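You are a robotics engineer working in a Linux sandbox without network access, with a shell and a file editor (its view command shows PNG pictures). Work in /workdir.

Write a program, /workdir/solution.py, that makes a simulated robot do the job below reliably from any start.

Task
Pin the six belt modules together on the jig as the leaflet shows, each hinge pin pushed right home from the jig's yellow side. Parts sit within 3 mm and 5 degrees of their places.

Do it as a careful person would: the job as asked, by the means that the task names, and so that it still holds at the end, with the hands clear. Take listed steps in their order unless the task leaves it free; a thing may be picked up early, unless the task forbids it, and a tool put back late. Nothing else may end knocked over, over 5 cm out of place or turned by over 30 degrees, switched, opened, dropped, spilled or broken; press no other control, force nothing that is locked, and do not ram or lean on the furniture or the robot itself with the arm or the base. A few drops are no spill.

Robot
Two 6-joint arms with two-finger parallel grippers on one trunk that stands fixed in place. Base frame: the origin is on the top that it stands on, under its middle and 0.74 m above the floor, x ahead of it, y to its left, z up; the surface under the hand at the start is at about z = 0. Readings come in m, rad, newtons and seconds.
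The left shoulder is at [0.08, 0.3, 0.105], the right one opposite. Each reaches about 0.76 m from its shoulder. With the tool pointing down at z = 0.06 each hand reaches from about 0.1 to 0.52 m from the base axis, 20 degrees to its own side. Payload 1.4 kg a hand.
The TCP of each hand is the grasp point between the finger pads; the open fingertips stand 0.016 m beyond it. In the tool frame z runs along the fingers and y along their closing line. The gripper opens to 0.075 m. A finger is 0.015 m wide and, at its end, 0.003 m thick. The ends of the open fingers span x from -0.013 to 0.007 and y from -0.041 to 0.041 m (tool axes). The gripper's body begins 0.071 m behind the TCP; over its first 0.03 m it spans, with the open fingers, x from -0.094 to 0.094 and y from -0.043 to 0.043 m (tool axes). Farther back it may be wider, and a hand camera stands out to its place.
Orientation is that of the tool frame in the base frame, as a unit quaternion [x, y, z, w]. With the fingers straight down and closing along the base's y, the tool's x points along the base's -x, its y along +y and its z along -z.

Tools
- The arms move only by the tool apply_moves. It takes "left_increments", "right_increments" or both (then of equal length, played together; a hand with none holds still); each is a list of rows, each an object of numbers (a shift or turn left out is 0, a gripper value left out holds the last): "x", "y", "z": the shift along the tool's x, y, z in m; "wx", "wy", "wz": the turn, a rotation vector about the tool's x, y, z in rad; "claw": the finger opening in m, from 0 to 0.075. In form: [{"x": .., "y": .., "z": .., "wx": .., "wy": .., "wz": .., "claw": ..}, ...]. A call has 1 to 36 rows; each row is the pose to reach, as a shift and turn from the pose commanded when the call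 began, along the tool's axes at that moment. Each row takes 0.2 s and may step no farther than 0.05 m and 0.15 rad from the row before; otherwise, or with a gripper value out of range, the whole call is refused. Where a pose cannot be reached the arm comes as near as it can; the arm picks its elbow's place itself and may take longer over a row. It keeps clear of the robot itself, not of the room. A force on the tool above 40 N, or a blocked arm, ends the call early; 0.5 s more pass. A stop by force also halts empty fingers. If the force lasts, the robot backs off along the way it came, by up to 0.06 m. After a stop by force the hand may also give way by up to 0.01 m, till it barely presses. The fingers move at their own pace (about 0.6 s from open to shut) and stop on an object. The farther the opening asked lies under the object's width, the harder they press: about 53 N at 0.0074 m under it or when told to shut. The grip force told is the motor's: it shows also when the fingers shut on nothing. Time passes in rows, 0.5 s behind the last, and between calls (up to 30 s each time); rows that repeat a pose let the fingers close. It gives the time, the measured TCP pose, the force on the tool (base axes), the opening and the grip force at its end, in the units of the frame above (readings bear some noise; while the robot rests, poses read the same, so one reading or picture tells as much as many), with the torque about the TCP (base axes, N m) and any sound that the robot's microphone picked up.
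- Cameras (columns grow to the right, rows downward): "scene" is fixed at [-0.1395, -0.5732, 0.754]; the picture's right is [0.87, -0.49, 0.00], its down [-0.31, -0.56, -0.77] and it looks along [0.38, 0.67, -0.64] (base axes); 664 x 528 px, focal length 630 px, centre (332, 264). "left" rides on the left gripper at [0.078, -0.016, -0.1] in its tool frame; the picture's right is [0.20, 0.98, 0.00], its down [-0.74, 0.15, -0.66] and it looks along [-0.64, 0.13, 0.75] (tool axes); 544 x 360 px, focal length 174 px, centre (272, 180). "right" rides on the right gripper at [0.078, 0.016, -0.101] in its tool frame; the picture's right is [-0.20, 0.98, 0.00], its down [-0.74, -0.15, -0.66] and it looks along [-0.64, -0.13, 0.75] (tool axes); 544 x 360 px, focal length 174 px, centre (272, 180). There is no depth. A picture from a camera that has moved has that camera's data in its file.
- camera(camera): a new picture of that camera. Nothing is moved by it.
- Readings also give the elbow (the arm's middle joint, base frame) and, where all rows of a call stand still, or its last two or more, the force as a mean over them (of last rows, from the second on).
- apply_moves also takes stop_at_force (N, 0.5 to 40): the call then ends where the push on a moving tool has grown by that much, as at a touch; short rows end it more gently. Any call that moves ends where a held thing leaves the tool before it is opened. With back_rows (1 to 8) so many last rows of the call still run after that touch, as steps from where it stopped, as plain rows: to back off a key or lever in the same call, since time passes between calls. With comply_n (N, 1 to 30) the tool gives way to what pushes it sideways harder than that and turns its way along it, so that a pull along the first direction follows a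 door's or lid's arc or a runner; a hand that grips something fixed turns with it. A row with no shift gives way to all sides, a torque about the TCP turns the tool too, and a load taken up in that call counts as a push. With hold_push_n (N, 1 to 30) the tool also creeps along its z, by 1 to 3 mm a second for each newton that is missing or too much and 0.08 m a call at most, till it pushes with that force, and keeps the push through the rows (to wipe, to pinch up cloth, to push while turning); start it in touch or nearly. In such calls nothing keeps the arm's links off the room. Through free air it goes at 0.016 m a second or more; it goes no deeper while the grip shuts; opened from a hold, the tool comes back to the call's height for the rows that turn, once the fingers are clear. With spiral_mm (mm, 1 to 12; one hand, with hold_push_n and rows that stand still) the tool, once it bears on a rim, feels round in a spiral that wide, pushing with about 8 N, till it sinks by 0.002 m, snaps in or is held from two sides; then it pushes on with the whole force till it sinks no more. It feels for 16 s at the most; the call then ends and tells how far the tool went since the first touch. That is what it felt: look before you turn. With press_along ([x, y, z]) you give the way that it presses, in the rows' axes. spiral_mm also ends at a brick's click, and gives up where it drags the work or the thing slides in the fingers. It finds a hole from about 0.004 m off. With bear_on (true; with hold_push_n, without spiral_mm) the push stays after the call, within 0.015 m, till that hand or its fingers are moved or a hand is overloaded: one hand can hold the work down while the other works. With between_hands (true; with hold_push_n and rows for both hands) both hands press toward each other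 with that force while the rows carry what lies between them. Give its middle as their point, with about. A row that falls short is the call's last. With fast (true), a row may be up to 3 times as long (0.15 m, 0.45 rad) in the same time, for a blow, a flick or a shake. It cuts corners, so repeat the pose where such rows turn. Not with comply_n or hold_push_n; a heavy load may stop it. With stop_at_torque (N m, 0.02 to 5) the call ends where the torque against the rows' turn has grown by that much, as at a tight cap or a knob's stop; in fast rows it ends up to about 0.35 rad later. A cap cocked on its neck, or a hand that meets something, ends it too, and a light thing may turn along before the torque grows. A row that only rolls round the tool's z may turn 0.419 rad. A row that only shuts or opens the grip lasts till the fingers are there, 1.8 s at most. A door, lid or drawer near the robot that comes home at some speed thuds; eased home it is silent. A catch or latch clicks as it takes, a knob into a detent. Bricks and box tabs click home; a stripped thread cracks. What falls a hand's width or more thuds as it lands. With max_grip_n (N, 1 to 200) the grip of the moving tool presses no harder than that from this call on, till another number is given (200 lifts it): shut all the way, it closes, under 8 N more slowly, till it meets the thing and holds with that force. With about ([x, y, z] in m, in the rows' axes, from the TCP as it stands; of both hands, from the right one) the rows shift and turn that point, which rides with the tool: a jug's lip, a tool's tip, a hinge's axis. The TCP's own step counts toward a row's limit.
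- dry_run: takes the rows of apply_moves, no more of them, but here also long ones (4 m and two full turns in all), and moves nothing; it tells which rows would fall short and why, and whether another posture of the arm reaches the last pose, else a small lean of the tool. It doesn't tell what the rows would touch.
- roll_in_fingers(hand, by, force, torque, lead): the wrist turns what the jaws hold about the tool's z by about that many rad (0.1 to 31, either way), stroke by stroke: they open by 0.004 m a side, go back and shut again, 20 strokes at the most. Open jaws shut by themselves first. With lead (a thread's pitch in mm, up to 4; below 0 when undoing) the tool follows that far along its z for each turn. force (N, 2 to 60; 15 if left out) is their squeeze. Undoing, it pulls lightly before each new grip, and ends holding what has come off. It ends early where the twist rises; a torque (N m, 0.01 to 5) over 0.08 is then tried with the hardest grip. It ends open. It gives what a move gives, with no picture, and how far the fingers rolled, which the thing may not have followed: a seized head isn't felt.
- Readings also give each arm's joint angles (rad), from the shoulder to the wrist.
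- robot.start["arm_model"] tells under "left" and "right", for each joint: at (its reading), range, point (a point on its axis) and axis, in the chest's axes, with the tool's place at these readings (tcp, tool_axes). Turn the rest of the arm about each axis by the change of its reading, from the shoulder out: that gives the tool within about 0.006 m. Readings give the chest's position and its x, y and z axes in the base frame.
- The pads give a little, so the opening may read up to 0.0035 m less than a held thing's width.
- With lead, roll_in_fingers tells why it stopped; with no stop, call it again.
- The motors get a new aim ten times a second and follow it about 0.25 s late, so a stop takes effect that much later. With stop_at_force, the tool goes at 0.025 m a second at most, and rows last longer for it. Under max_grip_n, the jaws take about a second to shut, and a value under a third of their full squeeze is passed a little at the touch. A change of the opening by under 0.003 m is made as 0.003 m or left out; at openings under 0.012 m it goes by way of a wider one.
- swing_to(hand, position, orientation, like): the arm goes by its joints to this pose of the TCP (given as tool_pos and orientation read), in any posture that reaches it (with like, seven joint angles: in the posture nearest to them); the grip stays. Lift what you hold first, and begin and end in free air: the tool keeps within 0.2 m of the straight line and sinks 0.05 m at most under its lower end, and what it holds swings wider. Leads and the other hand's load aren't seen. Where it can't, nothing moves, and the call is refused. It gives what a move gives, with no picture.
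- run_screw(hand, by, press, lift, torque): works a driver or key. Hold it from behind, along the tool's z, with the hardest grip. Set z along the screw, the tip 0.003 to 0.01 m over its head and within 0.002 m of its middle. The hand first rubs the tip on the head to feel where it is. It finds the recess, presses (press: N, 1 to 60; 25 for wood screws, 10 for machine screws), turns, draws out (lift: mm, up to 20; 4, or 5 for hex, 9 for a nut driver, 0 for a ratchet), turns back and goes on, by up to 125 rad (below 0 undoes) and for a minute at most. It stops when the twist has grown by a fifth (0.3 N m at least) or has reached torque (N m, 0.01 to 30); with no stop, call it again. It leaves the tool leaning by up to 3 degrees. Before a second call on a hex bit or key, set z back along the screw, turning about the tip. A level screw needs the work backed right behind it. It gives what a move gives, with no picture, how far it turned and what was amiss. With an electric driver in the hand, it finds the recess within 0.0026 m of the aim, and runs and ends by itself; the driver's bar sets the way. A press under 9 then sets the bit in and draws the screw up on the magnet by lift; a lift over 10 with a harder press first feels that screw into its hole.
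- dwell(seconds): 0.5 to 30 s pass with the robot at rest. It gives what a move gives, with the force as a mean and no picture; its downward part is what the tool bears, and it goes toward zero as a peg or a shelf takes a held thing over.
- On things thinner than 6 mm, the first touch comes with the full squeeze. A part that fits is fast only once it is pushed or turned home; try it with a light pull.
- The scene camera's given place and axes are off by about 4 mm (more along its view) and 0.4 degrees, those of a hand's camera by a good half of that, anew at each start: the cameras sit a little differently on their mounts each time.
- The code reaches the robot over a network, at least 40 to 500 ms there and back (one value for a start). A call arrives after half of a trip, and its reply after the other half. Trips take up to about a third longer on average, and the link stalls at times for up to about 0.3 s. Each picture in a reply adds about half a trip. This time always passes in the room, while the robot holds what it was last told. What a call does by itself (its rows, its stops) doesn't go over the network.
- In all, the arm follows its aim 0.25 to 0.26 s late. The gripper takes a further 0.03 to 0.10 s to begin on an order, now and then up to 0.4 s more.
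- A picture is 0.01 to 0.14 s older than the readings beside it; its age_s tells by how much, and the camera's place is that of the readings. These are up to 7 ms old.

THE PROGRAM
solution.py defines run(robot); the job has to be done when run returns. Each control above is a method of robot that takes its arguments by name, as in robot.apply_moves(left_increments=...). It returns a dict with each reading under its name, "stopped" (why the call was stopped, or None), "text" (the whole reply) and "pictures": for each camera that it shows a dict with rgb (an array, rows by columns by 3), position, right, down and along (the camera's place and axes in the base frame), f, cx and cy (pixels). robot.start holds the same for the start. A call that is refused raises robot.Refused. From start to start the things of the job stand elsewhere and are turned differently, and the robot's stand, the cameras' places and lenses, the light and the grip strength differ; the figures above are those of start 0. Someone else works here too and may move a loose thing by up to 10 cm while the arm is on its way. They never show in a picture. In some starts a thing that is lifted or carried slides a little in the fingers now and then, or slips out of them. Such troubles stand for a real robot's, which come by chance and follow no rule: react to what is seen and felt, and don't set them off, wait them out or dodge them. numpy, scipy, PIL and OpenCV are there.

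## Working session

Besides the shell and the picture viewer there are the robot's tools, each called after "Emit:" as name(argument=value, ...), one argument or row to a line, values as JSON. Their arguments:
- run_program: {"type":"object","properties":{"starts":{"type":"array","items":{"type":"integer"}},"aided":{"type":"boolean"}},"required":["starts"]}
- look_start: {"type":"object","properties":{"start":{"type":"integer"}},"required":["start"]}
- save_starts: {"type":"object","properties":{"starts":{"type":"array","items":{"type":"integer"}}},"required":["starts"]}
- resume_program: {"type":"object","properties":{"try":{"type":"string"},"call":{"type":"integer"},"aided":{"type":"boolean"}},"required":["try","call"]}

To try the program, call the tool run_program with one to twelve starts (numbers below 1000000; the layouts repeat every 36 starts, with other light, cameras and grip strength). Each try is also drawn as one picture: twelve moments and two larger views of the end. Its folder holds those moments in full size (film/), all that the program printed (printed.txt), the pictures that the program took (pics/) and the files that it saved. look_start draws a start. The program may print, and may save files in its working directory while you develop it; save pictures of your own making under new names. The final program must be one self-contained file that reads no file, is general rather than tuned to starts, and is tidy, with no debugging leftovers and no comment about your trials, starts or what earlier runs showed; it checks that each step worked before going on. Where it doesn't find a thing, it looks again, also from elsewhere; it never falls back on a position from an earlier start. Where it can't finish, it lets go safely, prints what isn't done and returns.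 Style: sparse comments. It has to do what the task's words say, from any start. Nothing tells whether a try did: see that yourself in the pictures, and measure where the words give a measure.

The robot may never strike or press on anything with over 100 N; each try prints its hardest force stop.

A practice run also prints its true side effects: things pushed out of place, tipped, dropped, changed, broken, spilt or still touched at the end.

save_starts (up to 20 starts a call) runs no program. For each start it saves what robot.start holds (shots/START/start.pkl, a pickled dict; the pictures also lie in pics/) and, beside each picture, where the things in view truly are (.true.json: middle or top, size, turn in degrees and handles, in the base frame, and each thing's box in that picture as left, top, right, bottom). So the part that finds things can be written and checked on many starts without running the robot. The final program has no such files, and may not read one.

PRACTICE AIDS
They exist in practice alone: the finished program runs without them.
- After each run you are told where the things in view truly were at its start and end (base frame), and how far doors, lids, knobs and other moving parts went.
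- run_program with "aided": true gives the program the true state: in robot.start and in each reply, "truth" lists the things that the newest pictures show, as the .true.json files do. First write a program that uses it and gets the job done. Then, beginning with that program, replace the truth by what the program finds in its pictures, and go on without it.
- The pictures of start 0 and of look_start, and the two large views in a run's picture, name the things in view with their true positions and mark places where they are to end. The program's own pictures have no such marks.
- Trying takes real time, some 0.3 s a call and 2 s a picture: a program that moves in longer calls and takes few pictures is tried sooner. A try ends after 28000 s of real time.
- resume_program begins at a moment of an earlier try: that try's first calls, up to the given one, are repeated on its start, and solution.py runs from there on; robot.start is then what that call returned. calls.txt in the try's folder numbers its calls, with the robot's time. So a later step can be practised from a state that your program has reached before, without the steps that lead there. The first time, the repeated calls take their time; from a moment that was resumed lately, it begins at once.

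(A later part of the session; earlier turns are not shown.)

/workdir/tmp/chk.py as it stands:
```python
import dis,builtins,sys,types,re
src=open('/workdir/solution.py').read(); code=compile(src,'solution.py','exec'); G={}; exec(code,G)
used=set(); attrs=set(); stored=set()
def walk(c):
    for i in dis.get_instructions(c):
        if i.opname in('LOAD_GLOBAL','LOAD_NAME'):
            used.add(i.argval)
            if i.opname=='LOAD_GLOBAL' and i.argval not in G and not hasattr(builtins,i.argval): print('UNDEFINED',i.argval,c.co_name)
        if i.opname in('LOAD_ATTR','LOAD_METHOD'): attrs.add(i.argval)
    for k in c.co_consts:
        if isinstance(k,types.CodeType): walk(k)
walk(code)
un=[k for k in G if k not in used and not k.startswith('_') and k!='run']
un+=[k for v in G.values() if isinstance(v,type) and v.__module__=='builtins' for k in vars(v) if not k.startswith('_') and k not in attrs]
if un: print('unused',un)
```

Emit:
run_program(
  starts=[648,684,651,687,667,703,674,676,657,665,670,677],
  aided=true,
)

```text
start 648: the program ran to its end; ended at 976 s after 451 calls; force stops 0; side effects: none; picture: runs/050_start648/film.png
truly, at the start (base frame, m): belt module middle [0.175, 0.423, 0.008], turned -173.0 degrees; flight module middle [0.296, 0.485, 0.022], turned -102.0 degrees; belt module middle [0.293, 0.366, 0.008], turned -65.0 degrees; flight module middle [0.034, 0.626, 0.022], turned 70.0 degrees; belt module middle [0.327, 0.648, 0.008], turned 112.0 degrees; hinge pin middle [0.217, -0.003, 0.021], turned -90.0 degrees; hinge pin middle [0.217, -0.048, 0.021], turned -90.0 degrees; hinge pin middle [0.217, -0.089, 0.021], turned -90.0 degrees; hinge pin middle [0.217, -0.134, 0.021], turned -90.0 degrees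; hinge pin middle [0.217, -0.175, 0.021], turned -90.0 degrees; leaflet middle [0.462, 0.191, 0.133], turned -84.0 degrees
truly, at the end (base frame, m): belt module middle [0.205, 0.105, 0.044], turned 90.0 degrees; flight module middle [0.205, 0.257, 0.058], turned 91.0 degrees; belt module middle [0.205, 0.219, 0.044], turned 91.0 degrees; belt module middle [0.205, 0.295, 0.044], turned -89.0 degrees; flight module middle [0.205, 0.143, 0.058], turned -88.0 degrees; belt module middle [0.205, 0.181, 0.044], turned 90.0 degrees; hinge pin middle [0.199, 0.276, 0.044], turned -89.0 degrees; hinge pin middle [0.199, 0.238, 0.044], turned -89.0 degrees; hinge pin middle [0.2, 0.2, 0.044], turned -89.0 degrees; hinge pin middle [0.199, 0.162, 0.044], turned -89.0 degrees; hinge pin middle [0.2, 0.124, 0.044], turned -89.0 degrees
Setback while pin 1 is not home: a pin does not go home.
The belt is pinned.
troubles 1 odd 0 calls 452

start 684: the program ran to its end; ended at 947 s after 445 calls; force stops 0; side effects: none; picture: runs/050_start684/film.png
truly, at the start (base frame, m): belt module middle [0.175, 0.423, 0.008], turned -173.0 degrees; flight module middle [0.296, 0.485, 0.022], turned -102.0 degrees; belt module middle [0.293, 0.366, 0.008], turned -65.0 degrees; belt module middle [0.129, 0.554, 0.008], turned 1.0 degrees; flight module middle [0.034, 0.626, 0.022], turned 70.0 degrees; belt module middle [0.327, 0.648, 0.008], turned 112.0 degrees; hinge pin middle [0.217, -0.003, 0.021], turned -90.0 degrees; hinge pin middle [0.217, -0.048, 0.021], turned -90.0 degrees; hinge pin middle [0.217, -0.089, 0.021], turned -90.0 degrees; hinge pin middle [0.217, -0.134, 0.021], turned -90.0 degrees; hinge pin middle [0.217, -0.175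, 0.021], turned -90.0 degrees; leaflet middle [0.462, 0.191, 0.133], turned -84.0 degrees
truly, at the end (base frame, m): belt module middle [0.205, 0.105, 0.044], turned 91.0 degrees; flight module middle [0.205, 0.257, 0.058], turned 91.0 degrees; belt module middle [0.205, 0.295, 0.044], turned -89.0 degrees; belt module middle [0.205, 0.219, 0.044], turned 91.0 degrees; flight module middle [0.205, 0.143, 0.058], turned -88.0 degrees; belt module middle [0.205, 0.181, 0.044], turned -89.0 degrees; hinge pin middle [0.199, 0.276, 0.044], turned -89.0 degrees; hinge pin middle [0.2, 0.238, 0.044], turned -89.0 degrees; hinge pin middle [0.2, 0.2, 0.044], turned -89.0 degrees; hinge pin middle [0.199, 0.162, 0.044], turned -88.0 degrees; hinge pin middle [0.2, 0.124, 0.044], turned -88.0 degrees
Setback while pin 1 is not home: a pin does not go home.
The belt is pinned.
troubles 1 odd 0 calls 446

start 651: the program ran to its end; ended at 1059 s after 483 calls; force stops 0; side effects: none; picture: runs/050_start651/film.png
truly, at the start (base frame, m): belt module middle [0.115, -0.134, 0.008], turned -116.0 degrees; flight module middle [0.253, 0.104, 0.022], turned -89.0 degrees; belt module middle [0.304, -0.12, 0.008], turned -137.0 degrees; belt module middle [0.273, -0.01, 0.008], turned -171.0 degrees; flight module middle [0.135, 0.163, 0.022], turned 179.0 degrees; belt module middle [0.368, 0.107, 0.008], turned 17.0 degrees; hinge pin middle [0.217, -0.403, 0.021], turned -90.0 degrees; hinge pin middle [0.217, -0.448, 0.021], turned -90.0 degrees; hinge pin middle [0.217, -0.489, 0.021], turned -90.0 degrees; hinge pin middle [0.217, -0.534, 0.021], turned -90.0 degrees; hinge pin middle [0.217, -0.575, 0.021], turned -90.0 degrees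; leaflet middle [0.503, -0.192, 0.133], turned -86.0 degrees
truly, at the end (base frame, m): belt module middle [0.205, -0.295, 0.044], turned 90.0 degrees; flight module middle [0.205, -0.143, 0.058], turned -89.0 degrees; belt module middle [0.205, -0.105, 0.044], turned -88.0 degrees; belt module middle [0.205, -0.181, 0.044], turned -89.0 degrees; flight module middle [0.205, -0.257, 0.058], turned -90.0 degrees; belt module middle [0.205, -0.219, 0.044], turned 90.0 degrees; hinge pin middle [0.2, -0.124, 0.044], turned -89.0 degrees; hinge pin middle [0.2, -0.238, 0.044], turned -90.0 degrees; hinge pin middle [0.2, -0.2, 0.044], turned -90.0 degrees; hinge pin middle [0.2, -0.162, 0.044], turned -89.0 degrees; hinge pin middle [0.2, -0.276, 0.044], turned -90.0 degrees
Setback while module 2 is not on the jig: the fingers met something beside a part.
The belt is pinned.
troubles 1 odd 0 calls 484

start 687: the program ran to its end; ended at 973 s after 472 calls; force stops 0; side effects: none; picture: runs/050_start687/film.png
truly, at the start (base frame, m): belt module middle [0.115, -0.134, 0.008], turned -116.0 degrees; flight module middle [0.253, 0.104, 0.022], turned -89.0 degrees; belt module middle [0.304, -0.12, 0.008], turned -137.0 degrees; belt module middle [0.273, -0.01, 0.008], turned -171.0 degrees; flight module middle [0.135, 0.163, 0.022], turned 179.0 degrees; belt module middle [0.368, 0.107, 0.008], turned 17.0 degrees; hinge pin middle [0.217, -0.403, 0.021], turned -90.0 degrees; hinge pin middle [0.217, -0.448, 0.021], turned -90.0 degrees; hinge pin middle [0.217, -0.489, 0.021], turned -90.0 degrees; hinge pin middle [0.217, -0.534, 0.021], turned -90.0 degrees; hinge pin middle [0.217, -0.575, 0.021], turned -90.0 degrees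; leaflet middle [0.503, -0.192, 0.133], turned -86.0 degrees
truly, at the end (base frame, m): belt module middle [0.205, -0.295, 0.044], turned 90.0 degrees; flight module middle [0.205, -0.143, 0.058], turned -89.0 degrees; belt module middle [0.205, -0.105, 0.044], turned -88.0 degrees; belt module middle [0.205, -0.181, 0.044], turned -89.0 degrees; flight module middle [0.205, -0.257, 0.058], turned -90.0 degrees; belt module middle [0.205, -0.219, 0.044], turned 89.0 degrees; hinge pin middle [0.2, -0.124, 0.044], turned -89.0 degrees; hinge pin middle [0.199, -0.238, 0.044], turned -91.0 degrees; hinge pin middle [0.2, -0.2, 0.044], turned -90.0 degrees; hinge pin middle [0.2, -0.162, 0.044], turned -89.0 degrees; hinge pin middle [0.2, -0.276, 0.044], turned -90.0 degrees
Setback while module 5 is not on the jig: something is not where it was.
The belt is pinned.
troubles 1 odd 0 calls 473

start 667: the program ran to its end; ended at 1279 s after 579 calls; force stops 0; side effects: none; picture: runs/050_start667/film.png
truly, at the start (base frame, m): belt module middle [0.216, -0.009, 0.008], turned 138.0 degrees; flight module middle [0.109, -0.021, 0.022], turned 142.0 degrees; belt module middle [0.331, -0.056, 0.008], turned -5.0 degrees; belt module middle [0.048, 0.111, 0.008], turned 170.0 degrees; flight module middle [0.317, 0.085, 0.022], turned 26.0 degrees; belt module middle [0.31, 0.239, 0.008], turned -18.0 degrees; hinge pin middle [0.217, -0.453, 0.021], turned -90.0 degrees; hinge pin middle [0.217, -0.498, 0.021], turned -90.0 degrees; hinge pin middle [0.217, -0.539, 0.021], turned -90.0 degrees; hinge pin middle [0.217, -0.584, 0.021], turned -90.0 degrees; hinge pin middle [0.217, -0.625, 0.021], turned -90.0 degrees; leaflet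 middle [0.501, -0.299, 0.133], turned -95.0 degrees
truly, at the end (base frame, m): belt module middle [0.205, -0.155, 0.044], turned 92.0 degrees; flight module middle [0.205, -0.307, 0.058], turned 90.0 degrees; belt module middle [0.205, -0.231, 0.044], turned 90.0 degrees; belt module middle [0.205, -0.269, 0.044], turned 90.0 degrees; flight module middle [0.205, -0.193, 0.058], turned 91.0 degrees; belt module middle [0.205, -0.345, 0.044], turned 91.0 degrees; hinge pin middle [0.199, -0.212, 0.044], turned -90.0 degrees; hinge pin middle [0.2, -0.25, 0.044], turned -90.0 degrees; hinge pin middle [0.199, -0.326, 0.044], turned -90.0 degrees; hinge pin middle [0.2, -0.288, 0.044], turned -90.0 degrees; hinge pin middle [0.2, -0.174, 0.044], turned -89.0 degrees
The belt is pinned.
troubles 0 odd 0 calls 580

start 703: the program ran to its end; ended at 1398 s after 557 calls; force stops 0; side effects: none; picture: runs/050_start703/film.png
truly, at the start (base frame, m): belt module middle [0.216, -0.009, 0.008], turned 138.0 degrees; flight module middle [0.109, -0.021, 0.022], turned 142.0 degrees; belt module middle [0.331, -0.056, 0.008], turned -5.0 degrees; belt module middle [0.048, 0.111, 0.008], turned 170.0 degrees; flight module middle [0.317, 0.085, 0.022], turned 26.0 degrees; belt module middle [0.31, 0.239, 0.008], turned -18.0 degrees; hinge pin middle [0.217, -0.453, 0.021], turned -90.0 degrees; hinge pin middle [0.217, -0.498, 0.021], turned -90.0 degrees; hinge pin middle [0.217, -0.539, 0.021], turned -90.0 degrees; hinge pin middle [0.217, -0.584, 0.021], turned -90.0 degrees; hinge pin middle [0.217, -0.625, 0.021], turned -90.0 degrees; leaflet middle [0.501, -0.299, 0.133], turned -95.0 degrees
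truly, at the end (base frame, m): belt module middle [0.205, -0.155, 0.044], turned 92.0 degrees; flight module middle [0.205, -0.193, 0.058], turned -89.0 degrees; belt module middle [0.205, -0.231, 0.044], turned 90.0 degrees; belt module middle [0.205, -0.269, 0.044], turned 90.0 degrees; flight module middle [0.205, -0.307, 0.058], turned -90.0 degrees; belt module middle [0.205, -0.345, 0.044], turned 90.0 degrees; hinge pin middle [0.2, -0.212, 0.044], turned -90.0 degrees; hinge pin middle [0.2, -0.25, 0.044], turned -90.0 degrees; hinge pin middle [0.199, -0.288, 0.044], turned -90.0 degrees; hinge pin middle [0.198, -0.326, 0.044], turned -90.0 degrees; hinge pin middle [0.2, -0.174, 0.044], turned -88.0 degrees
Setback while module 2 is not on the jig: something is not where it was.
The belt is pinned.
troubles 1 odd 0 calls 558

start 674: the program ran to its end; ended at 1071 s after 494 calls; force stops 0; side effects: none; picture: runs/050_start674/film.png
truly, at the start (base frame, m): belt module middle [0.108, -0.003, 0.008], turned -45.0 degrees; flight module middle [0.264, 0.09, 0.022], turned 176.0 degrees; belt module middle [0.294, -0.066, 0.008], turned -69.0 degrees; belt module middle [0.1, 0.124, 0.008], turned -100.0 degrees; flight module middle [0.216, 0.293, 0.022], turned -78.0 degrees; belt module middle [0.39, 0.17, 0.008], turned -66.0 degrees; hinge pin middle [0.217, -0.403, 0.021], turned -90.0 degrees; hinge pin middle [0.217, -0.448, 0.021], turned -90.0 degrees; hinge pin middle [0.217, -0.489, 0.021], turned -90.0 degrees; hinge pin middle [0.217, -0.534, 0.021], turned -90.0 degrees; hinge pin middle [0.217, -0.575, 0.021], turned -90.0 degrees; leaflet middle [0.49, -0.246, 0.133], turned -80.0 degrees
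truly, at the end (base frame, m): belt module middle [0.205, -0.295, 0.044], turned -90.0 degrees; flight module middle [0.205, -0.143, 0.058], turned -89.0 degrees; belt module middle [0.205, -0.105, 0.044], turned -88.0 degrees; belt module middle [0.205, -0.181, 0.044], turned -89.0 degrees; flight module middle [0.205, -0.257, 0.058], turned -90.0 degrees; belt module middle [0.205, -0.219, 0.044], turned -90.0 degrees; hinge pin middle [0.2, -0.124, 0.044], turned -89.0 degrees; hinge pin middle [0.2, -0.162, 0.044], turned -89.0 degrees; hinge pin middle [0.2, -0.2, 0.044], turned -90.0 degrees; hinge pin middle [0.2, -0.276, 0.044], turned -90.0 degrees; hinge pin middle [0.2, -0.238, 0.044], turned -90.0 degrees
Setback while module 3 is not on the jig: something is not where it was.
The belt is pinned.
troubles 1 odd 0 calls 495

start 676: the program ran to its end; ended at 1095 s after 477 calls; force stops 0; side effects: none; picture: runs/050_start676/film.png
truly, at the start (base frame, m): belt module middle [0.061, -0.151, 0.008], turned 49.0 degrees; flight module middle [0.27, 0.047, 0.022], turned -6.0 degrees; belt module middle [0.274, -0.035, 0.008], turned 73.0 degrees; belt module middle [0.099, -0.027, 0.008], turned 48.0 degrees; flight module middle [0.183, 0.163, 0.022], turned 99.0 degrees; belt module middle [0.402, 0.192, 0.008], turned -171.0 degrees; hinge pin middle [0.217, -0.403, 0.021], turned -90.0 degrees; hinge pin middle [0.217, -0.448, 0.021], turned -90.0 degrees; hinge pin middle [0.217, -0.489, 0.021], turned -90.0 degrees; hinge pin middle [0.217, -0.534, 0.021], turned -90.0 degrees
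truly, at the end (base frame, m): belt module middle [0.205, -0.295, 0.044], turned -90.0 degrees; flight module middle [0.205, -0.143, 0.058], turned 91.0 degrees; belt module middle [0.205, -0.181, 0.044], turned 90.0 degrees; belt module middle [0.205, -0.219, 0.044], turned 90.0 degrees; flight module middle [0.205, -0.257, 0.058], turned 90.0 degrees; belt module middle [0.205, -0.105, 0.044], turned 92.0 degrees; hinge pin middle [0.2, -0.124, 0.044], turned -89.0 degrees; hinge pin middle [0.2, -0.162, 0.044], turned -89.0 degrees; hinge pin middle [0.2, -0.2, 0.044], turned -90.0 degrees; hinge pin middle [0.2, -0.276, 0.044], turned -90.0 degrees; hinge pin middle [0.199, -0.238, 0.044], turned -90.0 degrees
Setback while module 1 is not on the jig: something is not where it was.
The belt is pinned.
troubles 1 odd 0 calls 478

start 657: the program ran to its end; ended at 776 s after 417 calls; force stops 0; side effects: none; picture: runs/050_start657/film.png
truly, at the start (base frame, m): belt module middle [0.144, 0.409, 0.008], turned -43.0 degrees; flight module middle [0.294, 0.498, 0.022], turned -90.0 degrees; belt module middle [0.357, 0.336, 0.008], turned 82.0 degrees; belt module middle [0.121, 0.557, 0.008], turned -126.0 degrees; flight module middle [0.185, 0.658, 0.022], turned -136.0 degrees; belt module middle [0.355, 0.592, 0.008], turned -96.0 degrees; hinge pin middle [0.267, 0.047, 0.021], turned -90.0 degrees; hinge pin middle [0.267, 0.002, 0.021], turned -90.0 degrees; hinge pin middle [0.267, -0.039, 0.021], turned -90.0 degrees; hinge pin middle [0.267, -0.084, 0.021], turned -90.0 degrees; hinge pin middle [0.267, -0.125, 0.021], turned -90.0 degrees
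truly, at the end (base frame, m): belt module middle [0.255, 0.155, 0.044], turned -90.0 degrees; flight module middle [0.255, 0.307, 0.058], turned 91.0 degrees; belt module middle [0.255, 0.345, 0.044], turned -88.0 degrees; belt module middle [0.255, 0.269, 0.044], turned 91.0 degrees; flight module middle [0.255, 0.193, 0.058], turned 92.0 degrees; belt module middle [0.255, 0.231, 0.044], turned 91.0 degrees; hinge pin middle [0.249, 0.288, 0.044], turned -89.0 degrees; hinge pin middle [0.25, 0.326, 0.044], turned -89.0 degrees; hinge pin middle [0.25, 0.25, 0.044], turned -89.0 degrees; hinge pin middle [0.249, 0.212, 0.044], turned -88.0 degrees; hinge pin middle [0.25, 0.174, 0.044], turned -89.0 degrees
The belt is pinned.
troubles 0 odd 0 calls 418

start 665: the program ran to its end; ended at 889 s after 448 calls; force stops 0; side effects: none; picture: runs/050_start665/film.png
truly, at the start (base frame, m): belt module middle [0.183, 0.461, 0.008], turned -4.0 degrees; flight module middle [0.557, 0.561, 0.022], turned -47.0 degrees; belt module middle [0.377, 0.527, 0.008], turned -173.0 degrees; belt module middle [0.257, 0.491, 0.008], turned -88.0 degrees; flight module middle [0.126, 0.67, 0.022], turned -137.0 degrees; belt module middle [0.461, 0.626, 0.008], turned -119.0 degrees; hinge pin middle [0.267, 0.047, 0.021], turned -90.0 degrees; hinge pin middle [0.267, 0.002, 0.021], turned -90.0 degrees; hinge pin middle [0.267, -0.039, 0.021], turned -90.0 degrees; hinge pin middle [0.267, -0.084, 0.021], turned -90.0 degrees; hinge pin middle [0.267, -0.125, 0.021], turned -90.0 degrees; leaflet middle [0.455, 0.215, 0.133], turned -78.0 degrees
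truly, at the end (base frame, m): belt module middle [0.255, 0.269, 0.044], turned -89.0 degrees; flight module middle [0.255, 0.193, 0.058], turned 92.0 degrees; belt module middle [0.255, 0.231, 0.044], turned 91.0 degrees; belt module middle [0.255, 0.345, 0.044], turned -88.0 degrees; flight module middle [0.255, 0.307, 0.058], turned 91.0 degrees; belt module middle [0.255, 0.155, 0.044], turned 90.0 degrees; hinge pin middle [0.249, 0.288, 0.044], turned -89.0 degrees; hinge pin middle [0.25, 0.326, 0.044], turned -89.0 degrees; hinge pin middle [0.25, 0.25, 0.044], turned -89.0 degrees; hinge pin middle [0.25, 0.212, 0.044], turned -88.0 degrees; hinge pin middle [0.25, 0.174, 0.044], turned -89.0 degrees
The belt is pinned.
troubles 0 odd 0 calls 449

start 670: the program ran to its end; ended at 897 s after 390 calls; force stops 0; side effects: none; picture: runs/050_start670/film.png
truly, at the start (base frame, m): belt module middle [0.186, 0.456, 0.008], turned 155.0 degrees; flight module middle [0.445, 0.523, 0.022], turned -137.0 degrees; belt module middle [0.299, 0.476, 0.008], turned 78.0 degrees; belt module middle [0.251, 0.586, 0.008], turned -23.0 degrees; flight module middle [0.085, 0.747, 0.022], turned -170.0 degrees; belt module middle [0.251, 0.701, 0.008], turned 134.0 degrees; hinge pin middle [0.267, 0.047, 0.021], turned -90.0 degrees; hinge pin middle [0.267, 0.002, 0.021], turned -90.0 degrees; hinge pin middle [0.267, -0.039, 0.021], turned -90.0 degrees; hinge pin middle [0.267, -0.084, 0.021], turned -90.0 degrees; hinge pin middle [0.267, -0.125, 0.021], turned -90.0 degrees
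truly, at the end (base frame, m): belt module middle [0.255, 0.269, 0.044], turned 91.0 degrees; flight module middle [0.255, 0.193, 0.058], turned 92.0 degrees; belt module middle [0.255, 0.231, 0.044], turned -89.0 degrees; belt module middle [0.255, 0.345, 0.044], turned -88.0 degrees; flight module middle [0.255, 0.307, 0.058], turned -89.0 degrees; belt module middle [0.255, 0.155, 0.044], turned 91.0 degrees; hinge pin middle [0.249, 0.288, 0.044], turned -89.0 degrees; hinge pin middle [0.25, 0.326, 0.044], turned -89.0 degrees; hinge pin middle [0.249, 0.25, 0.044], turned -89.0 degrees; hinge pin middle [0.25, 0.212, 0.044], turned -88.0 degrees; hinge pin middle [0.25, 0.174, 0.044], turned -88.0 degrees
The belt is pinned.
troubles 0 odd 0 calls 391

start 677: the program ran to its end; ended at 935 s after 429 calls; force stops 0; side effects: none; picture: runs/050_start677/film.png
truly, at the start (base frame, m): belt module middle [0.131, 0.438, 0.008], turned -115.0 degrees; flight module middle [0.314, 0.608, 0.022], turned -178.0 degrees; belt module middle [0.403, 0.472, 0.008], turned -60.0 degrees; belt module middle [0.254, 0.521, 0.008], turned -126.0 degrees; flight module middle [0.172, 0.681, 0.022], turned -53.0 degrees; belt module middle [0.536, 0.555, 0.008], turned -88.0 degrees; hinge pin middle [0.267, 0.047, 0.021], turned -90.0 degrees; hinge pin middle [0.267, 0.002, 0.021], turned -90.0 degrees; hinge pin middle [0.267, -0.039, 0.021], turned -90.0 degrees; hinge pin middle [0.267, -0.084, 0.021], turned -90.0 degrees; hinge pin middle [0.267, -0.125, 0.021], turned -90.0 degrees
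truly, at the end (base frame, m): belt module middle [0.255, 0.269, 0.044], turned 91.0 degrees; flight module middle [0.255, 0.193, 0.058], turned 92.0 degrees; belt module middle [0.255, 0.231, 0.044], turned 91.0 degrees; belt module middle [0.255, 0.345, 0.044], turned 92.0 degrees; flight module middle [0.255, 0.307, 0.058], turned 91.0 degrees; belt module middle [0.255, 0.155, 0.044], turned 90.0 degrees; hinge pin middle [0.25, 0.288, 0.044], turned -89.0 degrees; hinge pin middle [0.25, 0.326, 0.044], turned -89.0 degrees; hinge pin middle [0.25, 0.25, 0.044], turned -89.0 degrees; hinge pin middle [0.249, 0.212, 0.044], turned -89.0 degrees; hinge pin middle [0.25, 0.174, 0.044], turned -89.0 degrees
The belt is pinned.
troubles 0 odd 0 calls 430
```

```bash
cd /workdir; python tmp/pu.py 050; grep -h "bearings" runs/050*/log.txt | sed 's/.*\[//;s/\]//' | awk '{printf "%.0f ", sqrt($1*$1+$2*$2+$3*$3)}'; echo; grep -h "approached" runs/050*/log.txt | sed 's/.*\[//;s/\]//' | awk '{printf "%.0f ", sqrt($1*$1+$2*$2+$3*$3)}'; echo; grep "PUSH\|pushed\|pin out\|CHECKPOINT pin\|CHECKPOINT the" runs/050_start703/log.txt | cut -c1-120; grep -B16 -A12 "met something" runs/050_start651/log.txt | grep -v route | cut -c1-170
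```

```text
((205, -250), 0, 'left') 2 cost 0.3-0.3 score min 0.79 miss max 2.2 looks max 2 [(('0', '-30', '180'), 1), (('10', '-30', '270'), 1)] 050_start667
((205, -250), 1, 'left') 2 cost 0.6-0.7 score min 0.84 miss max 1.9 looks max 2 [(('0', '-30', '270'), 2)] 050_start667
((205, -250), 2, 'left') 2 cost 0.7-0.8 score min 0.84 miss max 2.7 looks max 3 [(('0', '-30', '270'), 2)] 050_start667
((205, -250), 3, 'left') 2 cost 1.6-1.6 score min 0.80 miss max 2.1 looks max 3 [(('0', '-45', '270'), 2)] 050_start667
((205, -200), 2, 'left') 2 cost 1.2-1.5 score min 0.83 miss max 1.0 looks max 1 [(('0', '-30', '270'), 2)] 050_start676
((205, -200), 3, 'left') 2 cost 1.2-1.3 score min 0.83 miss max 5.2 looks max 3 [(('0', '-30', '270'), 2)] 050_start674
((205, -200), 4, 'left') 4 cost 2.3-5.0 score min 0.83 miss max 2.5 looks max 4 [(('0', '-30', '270'), 2), (('0', '-45', '270'), 2)] 050_start651
((205, 200), 0, 'right') 2 cost 0.8-0.9 score min 0.83 miss max 2.9 looks max 2 [(('10', '45', '90'), 2)] 050_start684
((205, 200), 4, 'right') 2 cost 0.2-0.2 score min 0.86 miss max 1.1 looks max 1 [(('10', '15', '90'), 2)] 050_start648
((255, 250), 0, 'left') 4 cost 0.2-0.3 score min 0.81 miss max 2.1 looks max 2 [(('10', '-30', '90'), 3), (('0', '-15', '90'), 1)] 050_start657
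((255, 250), 1, 'left') 3 cost 0.3-0.6 score min 0.86 miss max 1.6 looks max 2 [(('0', '0', '270'), 1), (('-10', '15', '90'), 1)] 050_start657
((255, 250), 1, 'right') 1 cost 0.4-0.4 score min 0.82 miss max 3.3 looks max 4 [(('10', '45', '90'), 1)] 050_start677
((255, 250), 2, 'left') 4 cost 0.3-0.4 score min 0.79 miss max 1.5 looks max 1 [(('0', '0', '270'), 3), (('10', '0', '270'), 1)] 050_start665
((255, 250), 3, 'left') 2 cost 0.1-0.2 score min 0.81 miss max 0.6 looks max 1 [(('10', '0', '270'), 1), (('10', '30', '270'), 1)] 050_start657
((255, 250), 3, 'right') 2 cost 0.2-0.2 score min 0.83 miss max 1.7 looks max 2 [(('10', '30', '90'), 2)] 050_start665
((255, 250), 4, 'left') 4 cost 0.1-0.2 score min 0.83 miss max 1.5 looks max 1 [(('10', '15', '270'), 3), (('10', '0', '270'), 1)] 050_start657
2 3 2 2 2 3 0 13 2 5 2 
2 2 3 2 2 3 3 1 1 1 2 1 2 1 2 2 2 2 2 1 3 5 2 1 4 3 1 1 1 2 2 4 1 2 1 2 2 1 2 1 2 2 1 2 2 2 2 3 3 2 2 2 5 1 2 2 1 4 2 1 2 3 
CHECKPOINT pin 4 is not home 182
CHECKPOINT pin 4 is not home 200
CHECKPOINT pin 4 is not home 217
   pin out 29.062104545675453 1.0 [ 0.  -0.7 -1.7]
PUSH 3 left 1.64 lean 0 roll -45 yaw 270
   pushed [ 0.1  0.4 -1.2  1.1 -3.   4.5]
   pin out -1.4998231651220384 0.9659008 [ 0.   0.  -0.1]
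CHECKPOINT pin 5 is not home 267
CHECKPOINT pin 5 is not home 285
   pin out 36.14377605020439 1.0 [ 0.1 -2.  -4.1]
PUSH 4 right 5.75 lean -10 roll 45 yaw 270
   pushed [  2.9  -1.4  -1.6  -5.8 -12.8 -12.2]
   pin out 1.0321418739568378 1.0 [ 0.   0.3 -0.1]
CHECKPOINT pin 3 is not home 345
CHECKPOINT pin 3 is not home 368
   pin out 27.310335968074362 0.9940449 [ 0.1  0.6 -1.9]
PUSH 2 left 0.74 lean 0 roll -30 yaw 270
   pushed [ 2.3  0.2 -1.6 -2.3 -5.8  4.1]
   pin out -0.6073774918335384 0.96491534 [ 0.   0.  -0.2]
CHECKPOINT pin 2 is not home 430
CHECKPOINT pin 2 is not home 445
   pin out 30.40212388544039 0.8569398 [ 0.  -0.3 -1.7]
PUSH 1 left 0.69 lean 0 roll -30 yaw 270
   pushed [ 1.2  0.3 -0.2  1.9  0.2  4.8]
   pin out -0.0738454531815369 0.9032811 [ 0.  -0.3  0.2]
CHECKPOINT pin 1 is not home 494
   pin out 28.24629675751289 0.9903687 [ 0.  -0.4 -1.8]
PUSH 0 left 0.35 lean 10 roll -30 yaw 270
   pushed [  8.3   0.6   0.7  -1.  -23.   13.9]
   pin out -0.7387032072685151 0.9734497 [ 0.  -0.2  0.2]
CHECKPOINT the belt is not checked 548
   pin out -1.273116929001672 0.99148816 [ 0.  -0.6  0. ]
   pin out 0.07480718818611565 0.9818512 [ 0.  -0.4 -0.1]
   pin out -0.5028888677798271 0.9971105 [ 0.  -0.1 -0.4]
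   pin out -0.8713659533773066 1.0 [ 0.  -0.1 -0.4]
   pin out 0.6735712181864806 0.96608293 [ 0.   0.4 -0. ]
   load 0.8 0.81 0.14
      [33] 1 ok s0.80 
   miss [ 0.2  0.   0.2  4.8 -3.5 -2.5]
   seat 0.008 [ 1.  -0.1 -0.5 -2.8  1.2 -4.3]
   seat -0.0015 [ 1.  -0.6 -1.6 -2.5  0.8 -0.6]
      [38] jig ok s0.92 [-1.4  1.9  1.  -1.6  1.7  1.4]
      [38] 1 ok s0.90 
   seated 0.8985443287850688 [-0.5 -0.2  0.   5.2 -4.3 -0.2]
CHECKPOINT module 2 is not on the jig 38
PLAN 2 [253.4 111.5   8. ] right 0.09 turn 1 grip 57 open 0.07100000000000001 variant 1 rest None []
      [40] 2 ok s0.83 [ 0.1  0.6  0.3  0.3 -0.   0.2]
      [42] 2 ok s0.84 [ 0.8  1.4  0.7  0.4  0.2 -0.1]
   miss [ 0.7 -1.  -0.4  4.7 -3.2 -4.4]
TROUBLE module 2 is not on the jig the fingers met something beside a part
      [52] jig ok s0.82 [ -1.    3.2  -5.8 -15.6   1.9   6.4]
   FOUND 2 [256.3 106.9   8. ] yaw -89 pitch 0 truth flight module [253. 104.  22.] -89.0 [0.0, 0.044]
CHECKPOINT module 2 is not on the jig 52
PLAN 2 [256.3 106.9   8. ] left 0.6 turn 1 grip 56 open 0.07100000000000001 variant 0 rest None []
      [54] jig ok s0.77 [-0.8  1.4  1.1  0.1  4.9 -1.6]
      [54] 2 ok s0.83 [ 0.  -1.5 -1.   2.5  2.3 -1.4]
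```

```bash
cd /workdir && ls && cat final.sh && grep -n "HOME" src/*.py && wc -l src/*
```

```text
build.sh
cal.py
final.sh
old
pics
runs
shots
solution.py
src
start0
tmp
#!/bin/sh
cd /workdir; cat src/final_head.txt src/[a-x]_*.py src/final_run.txt | grep -v '^ *log(\|^ *checkpoint(' > solution.py
python tmp/chk.py; grep -n 'log(\|checkpoint' solution.py | grep -v 'np.log'; awk 'length>140' solution.py | wc -l; wc -l solution.py
src/i_job.py:5:HOME = 1.5 * MM
src/i_job.py:396:        if scene.out(pin, number) > HOME:
src/i_job.py:409:            if unfinished or pin is None or scene.out(pin, n) > HOME:
    69 src/a_head.py
    65 src/b_arm.py
   131 src/c_shapes.py
   116 src/d_belief.py
   291 src/e_view.py
   338 src/f_motion.py
     5 src/final_head.txt
    10 src/final_run.txt
   350 src/g_scene.py
   277 src/h_plan.py
   520 src/i_job.py
   104 src/y_dev.py
    14 src/z_run.py
  2290 total
```

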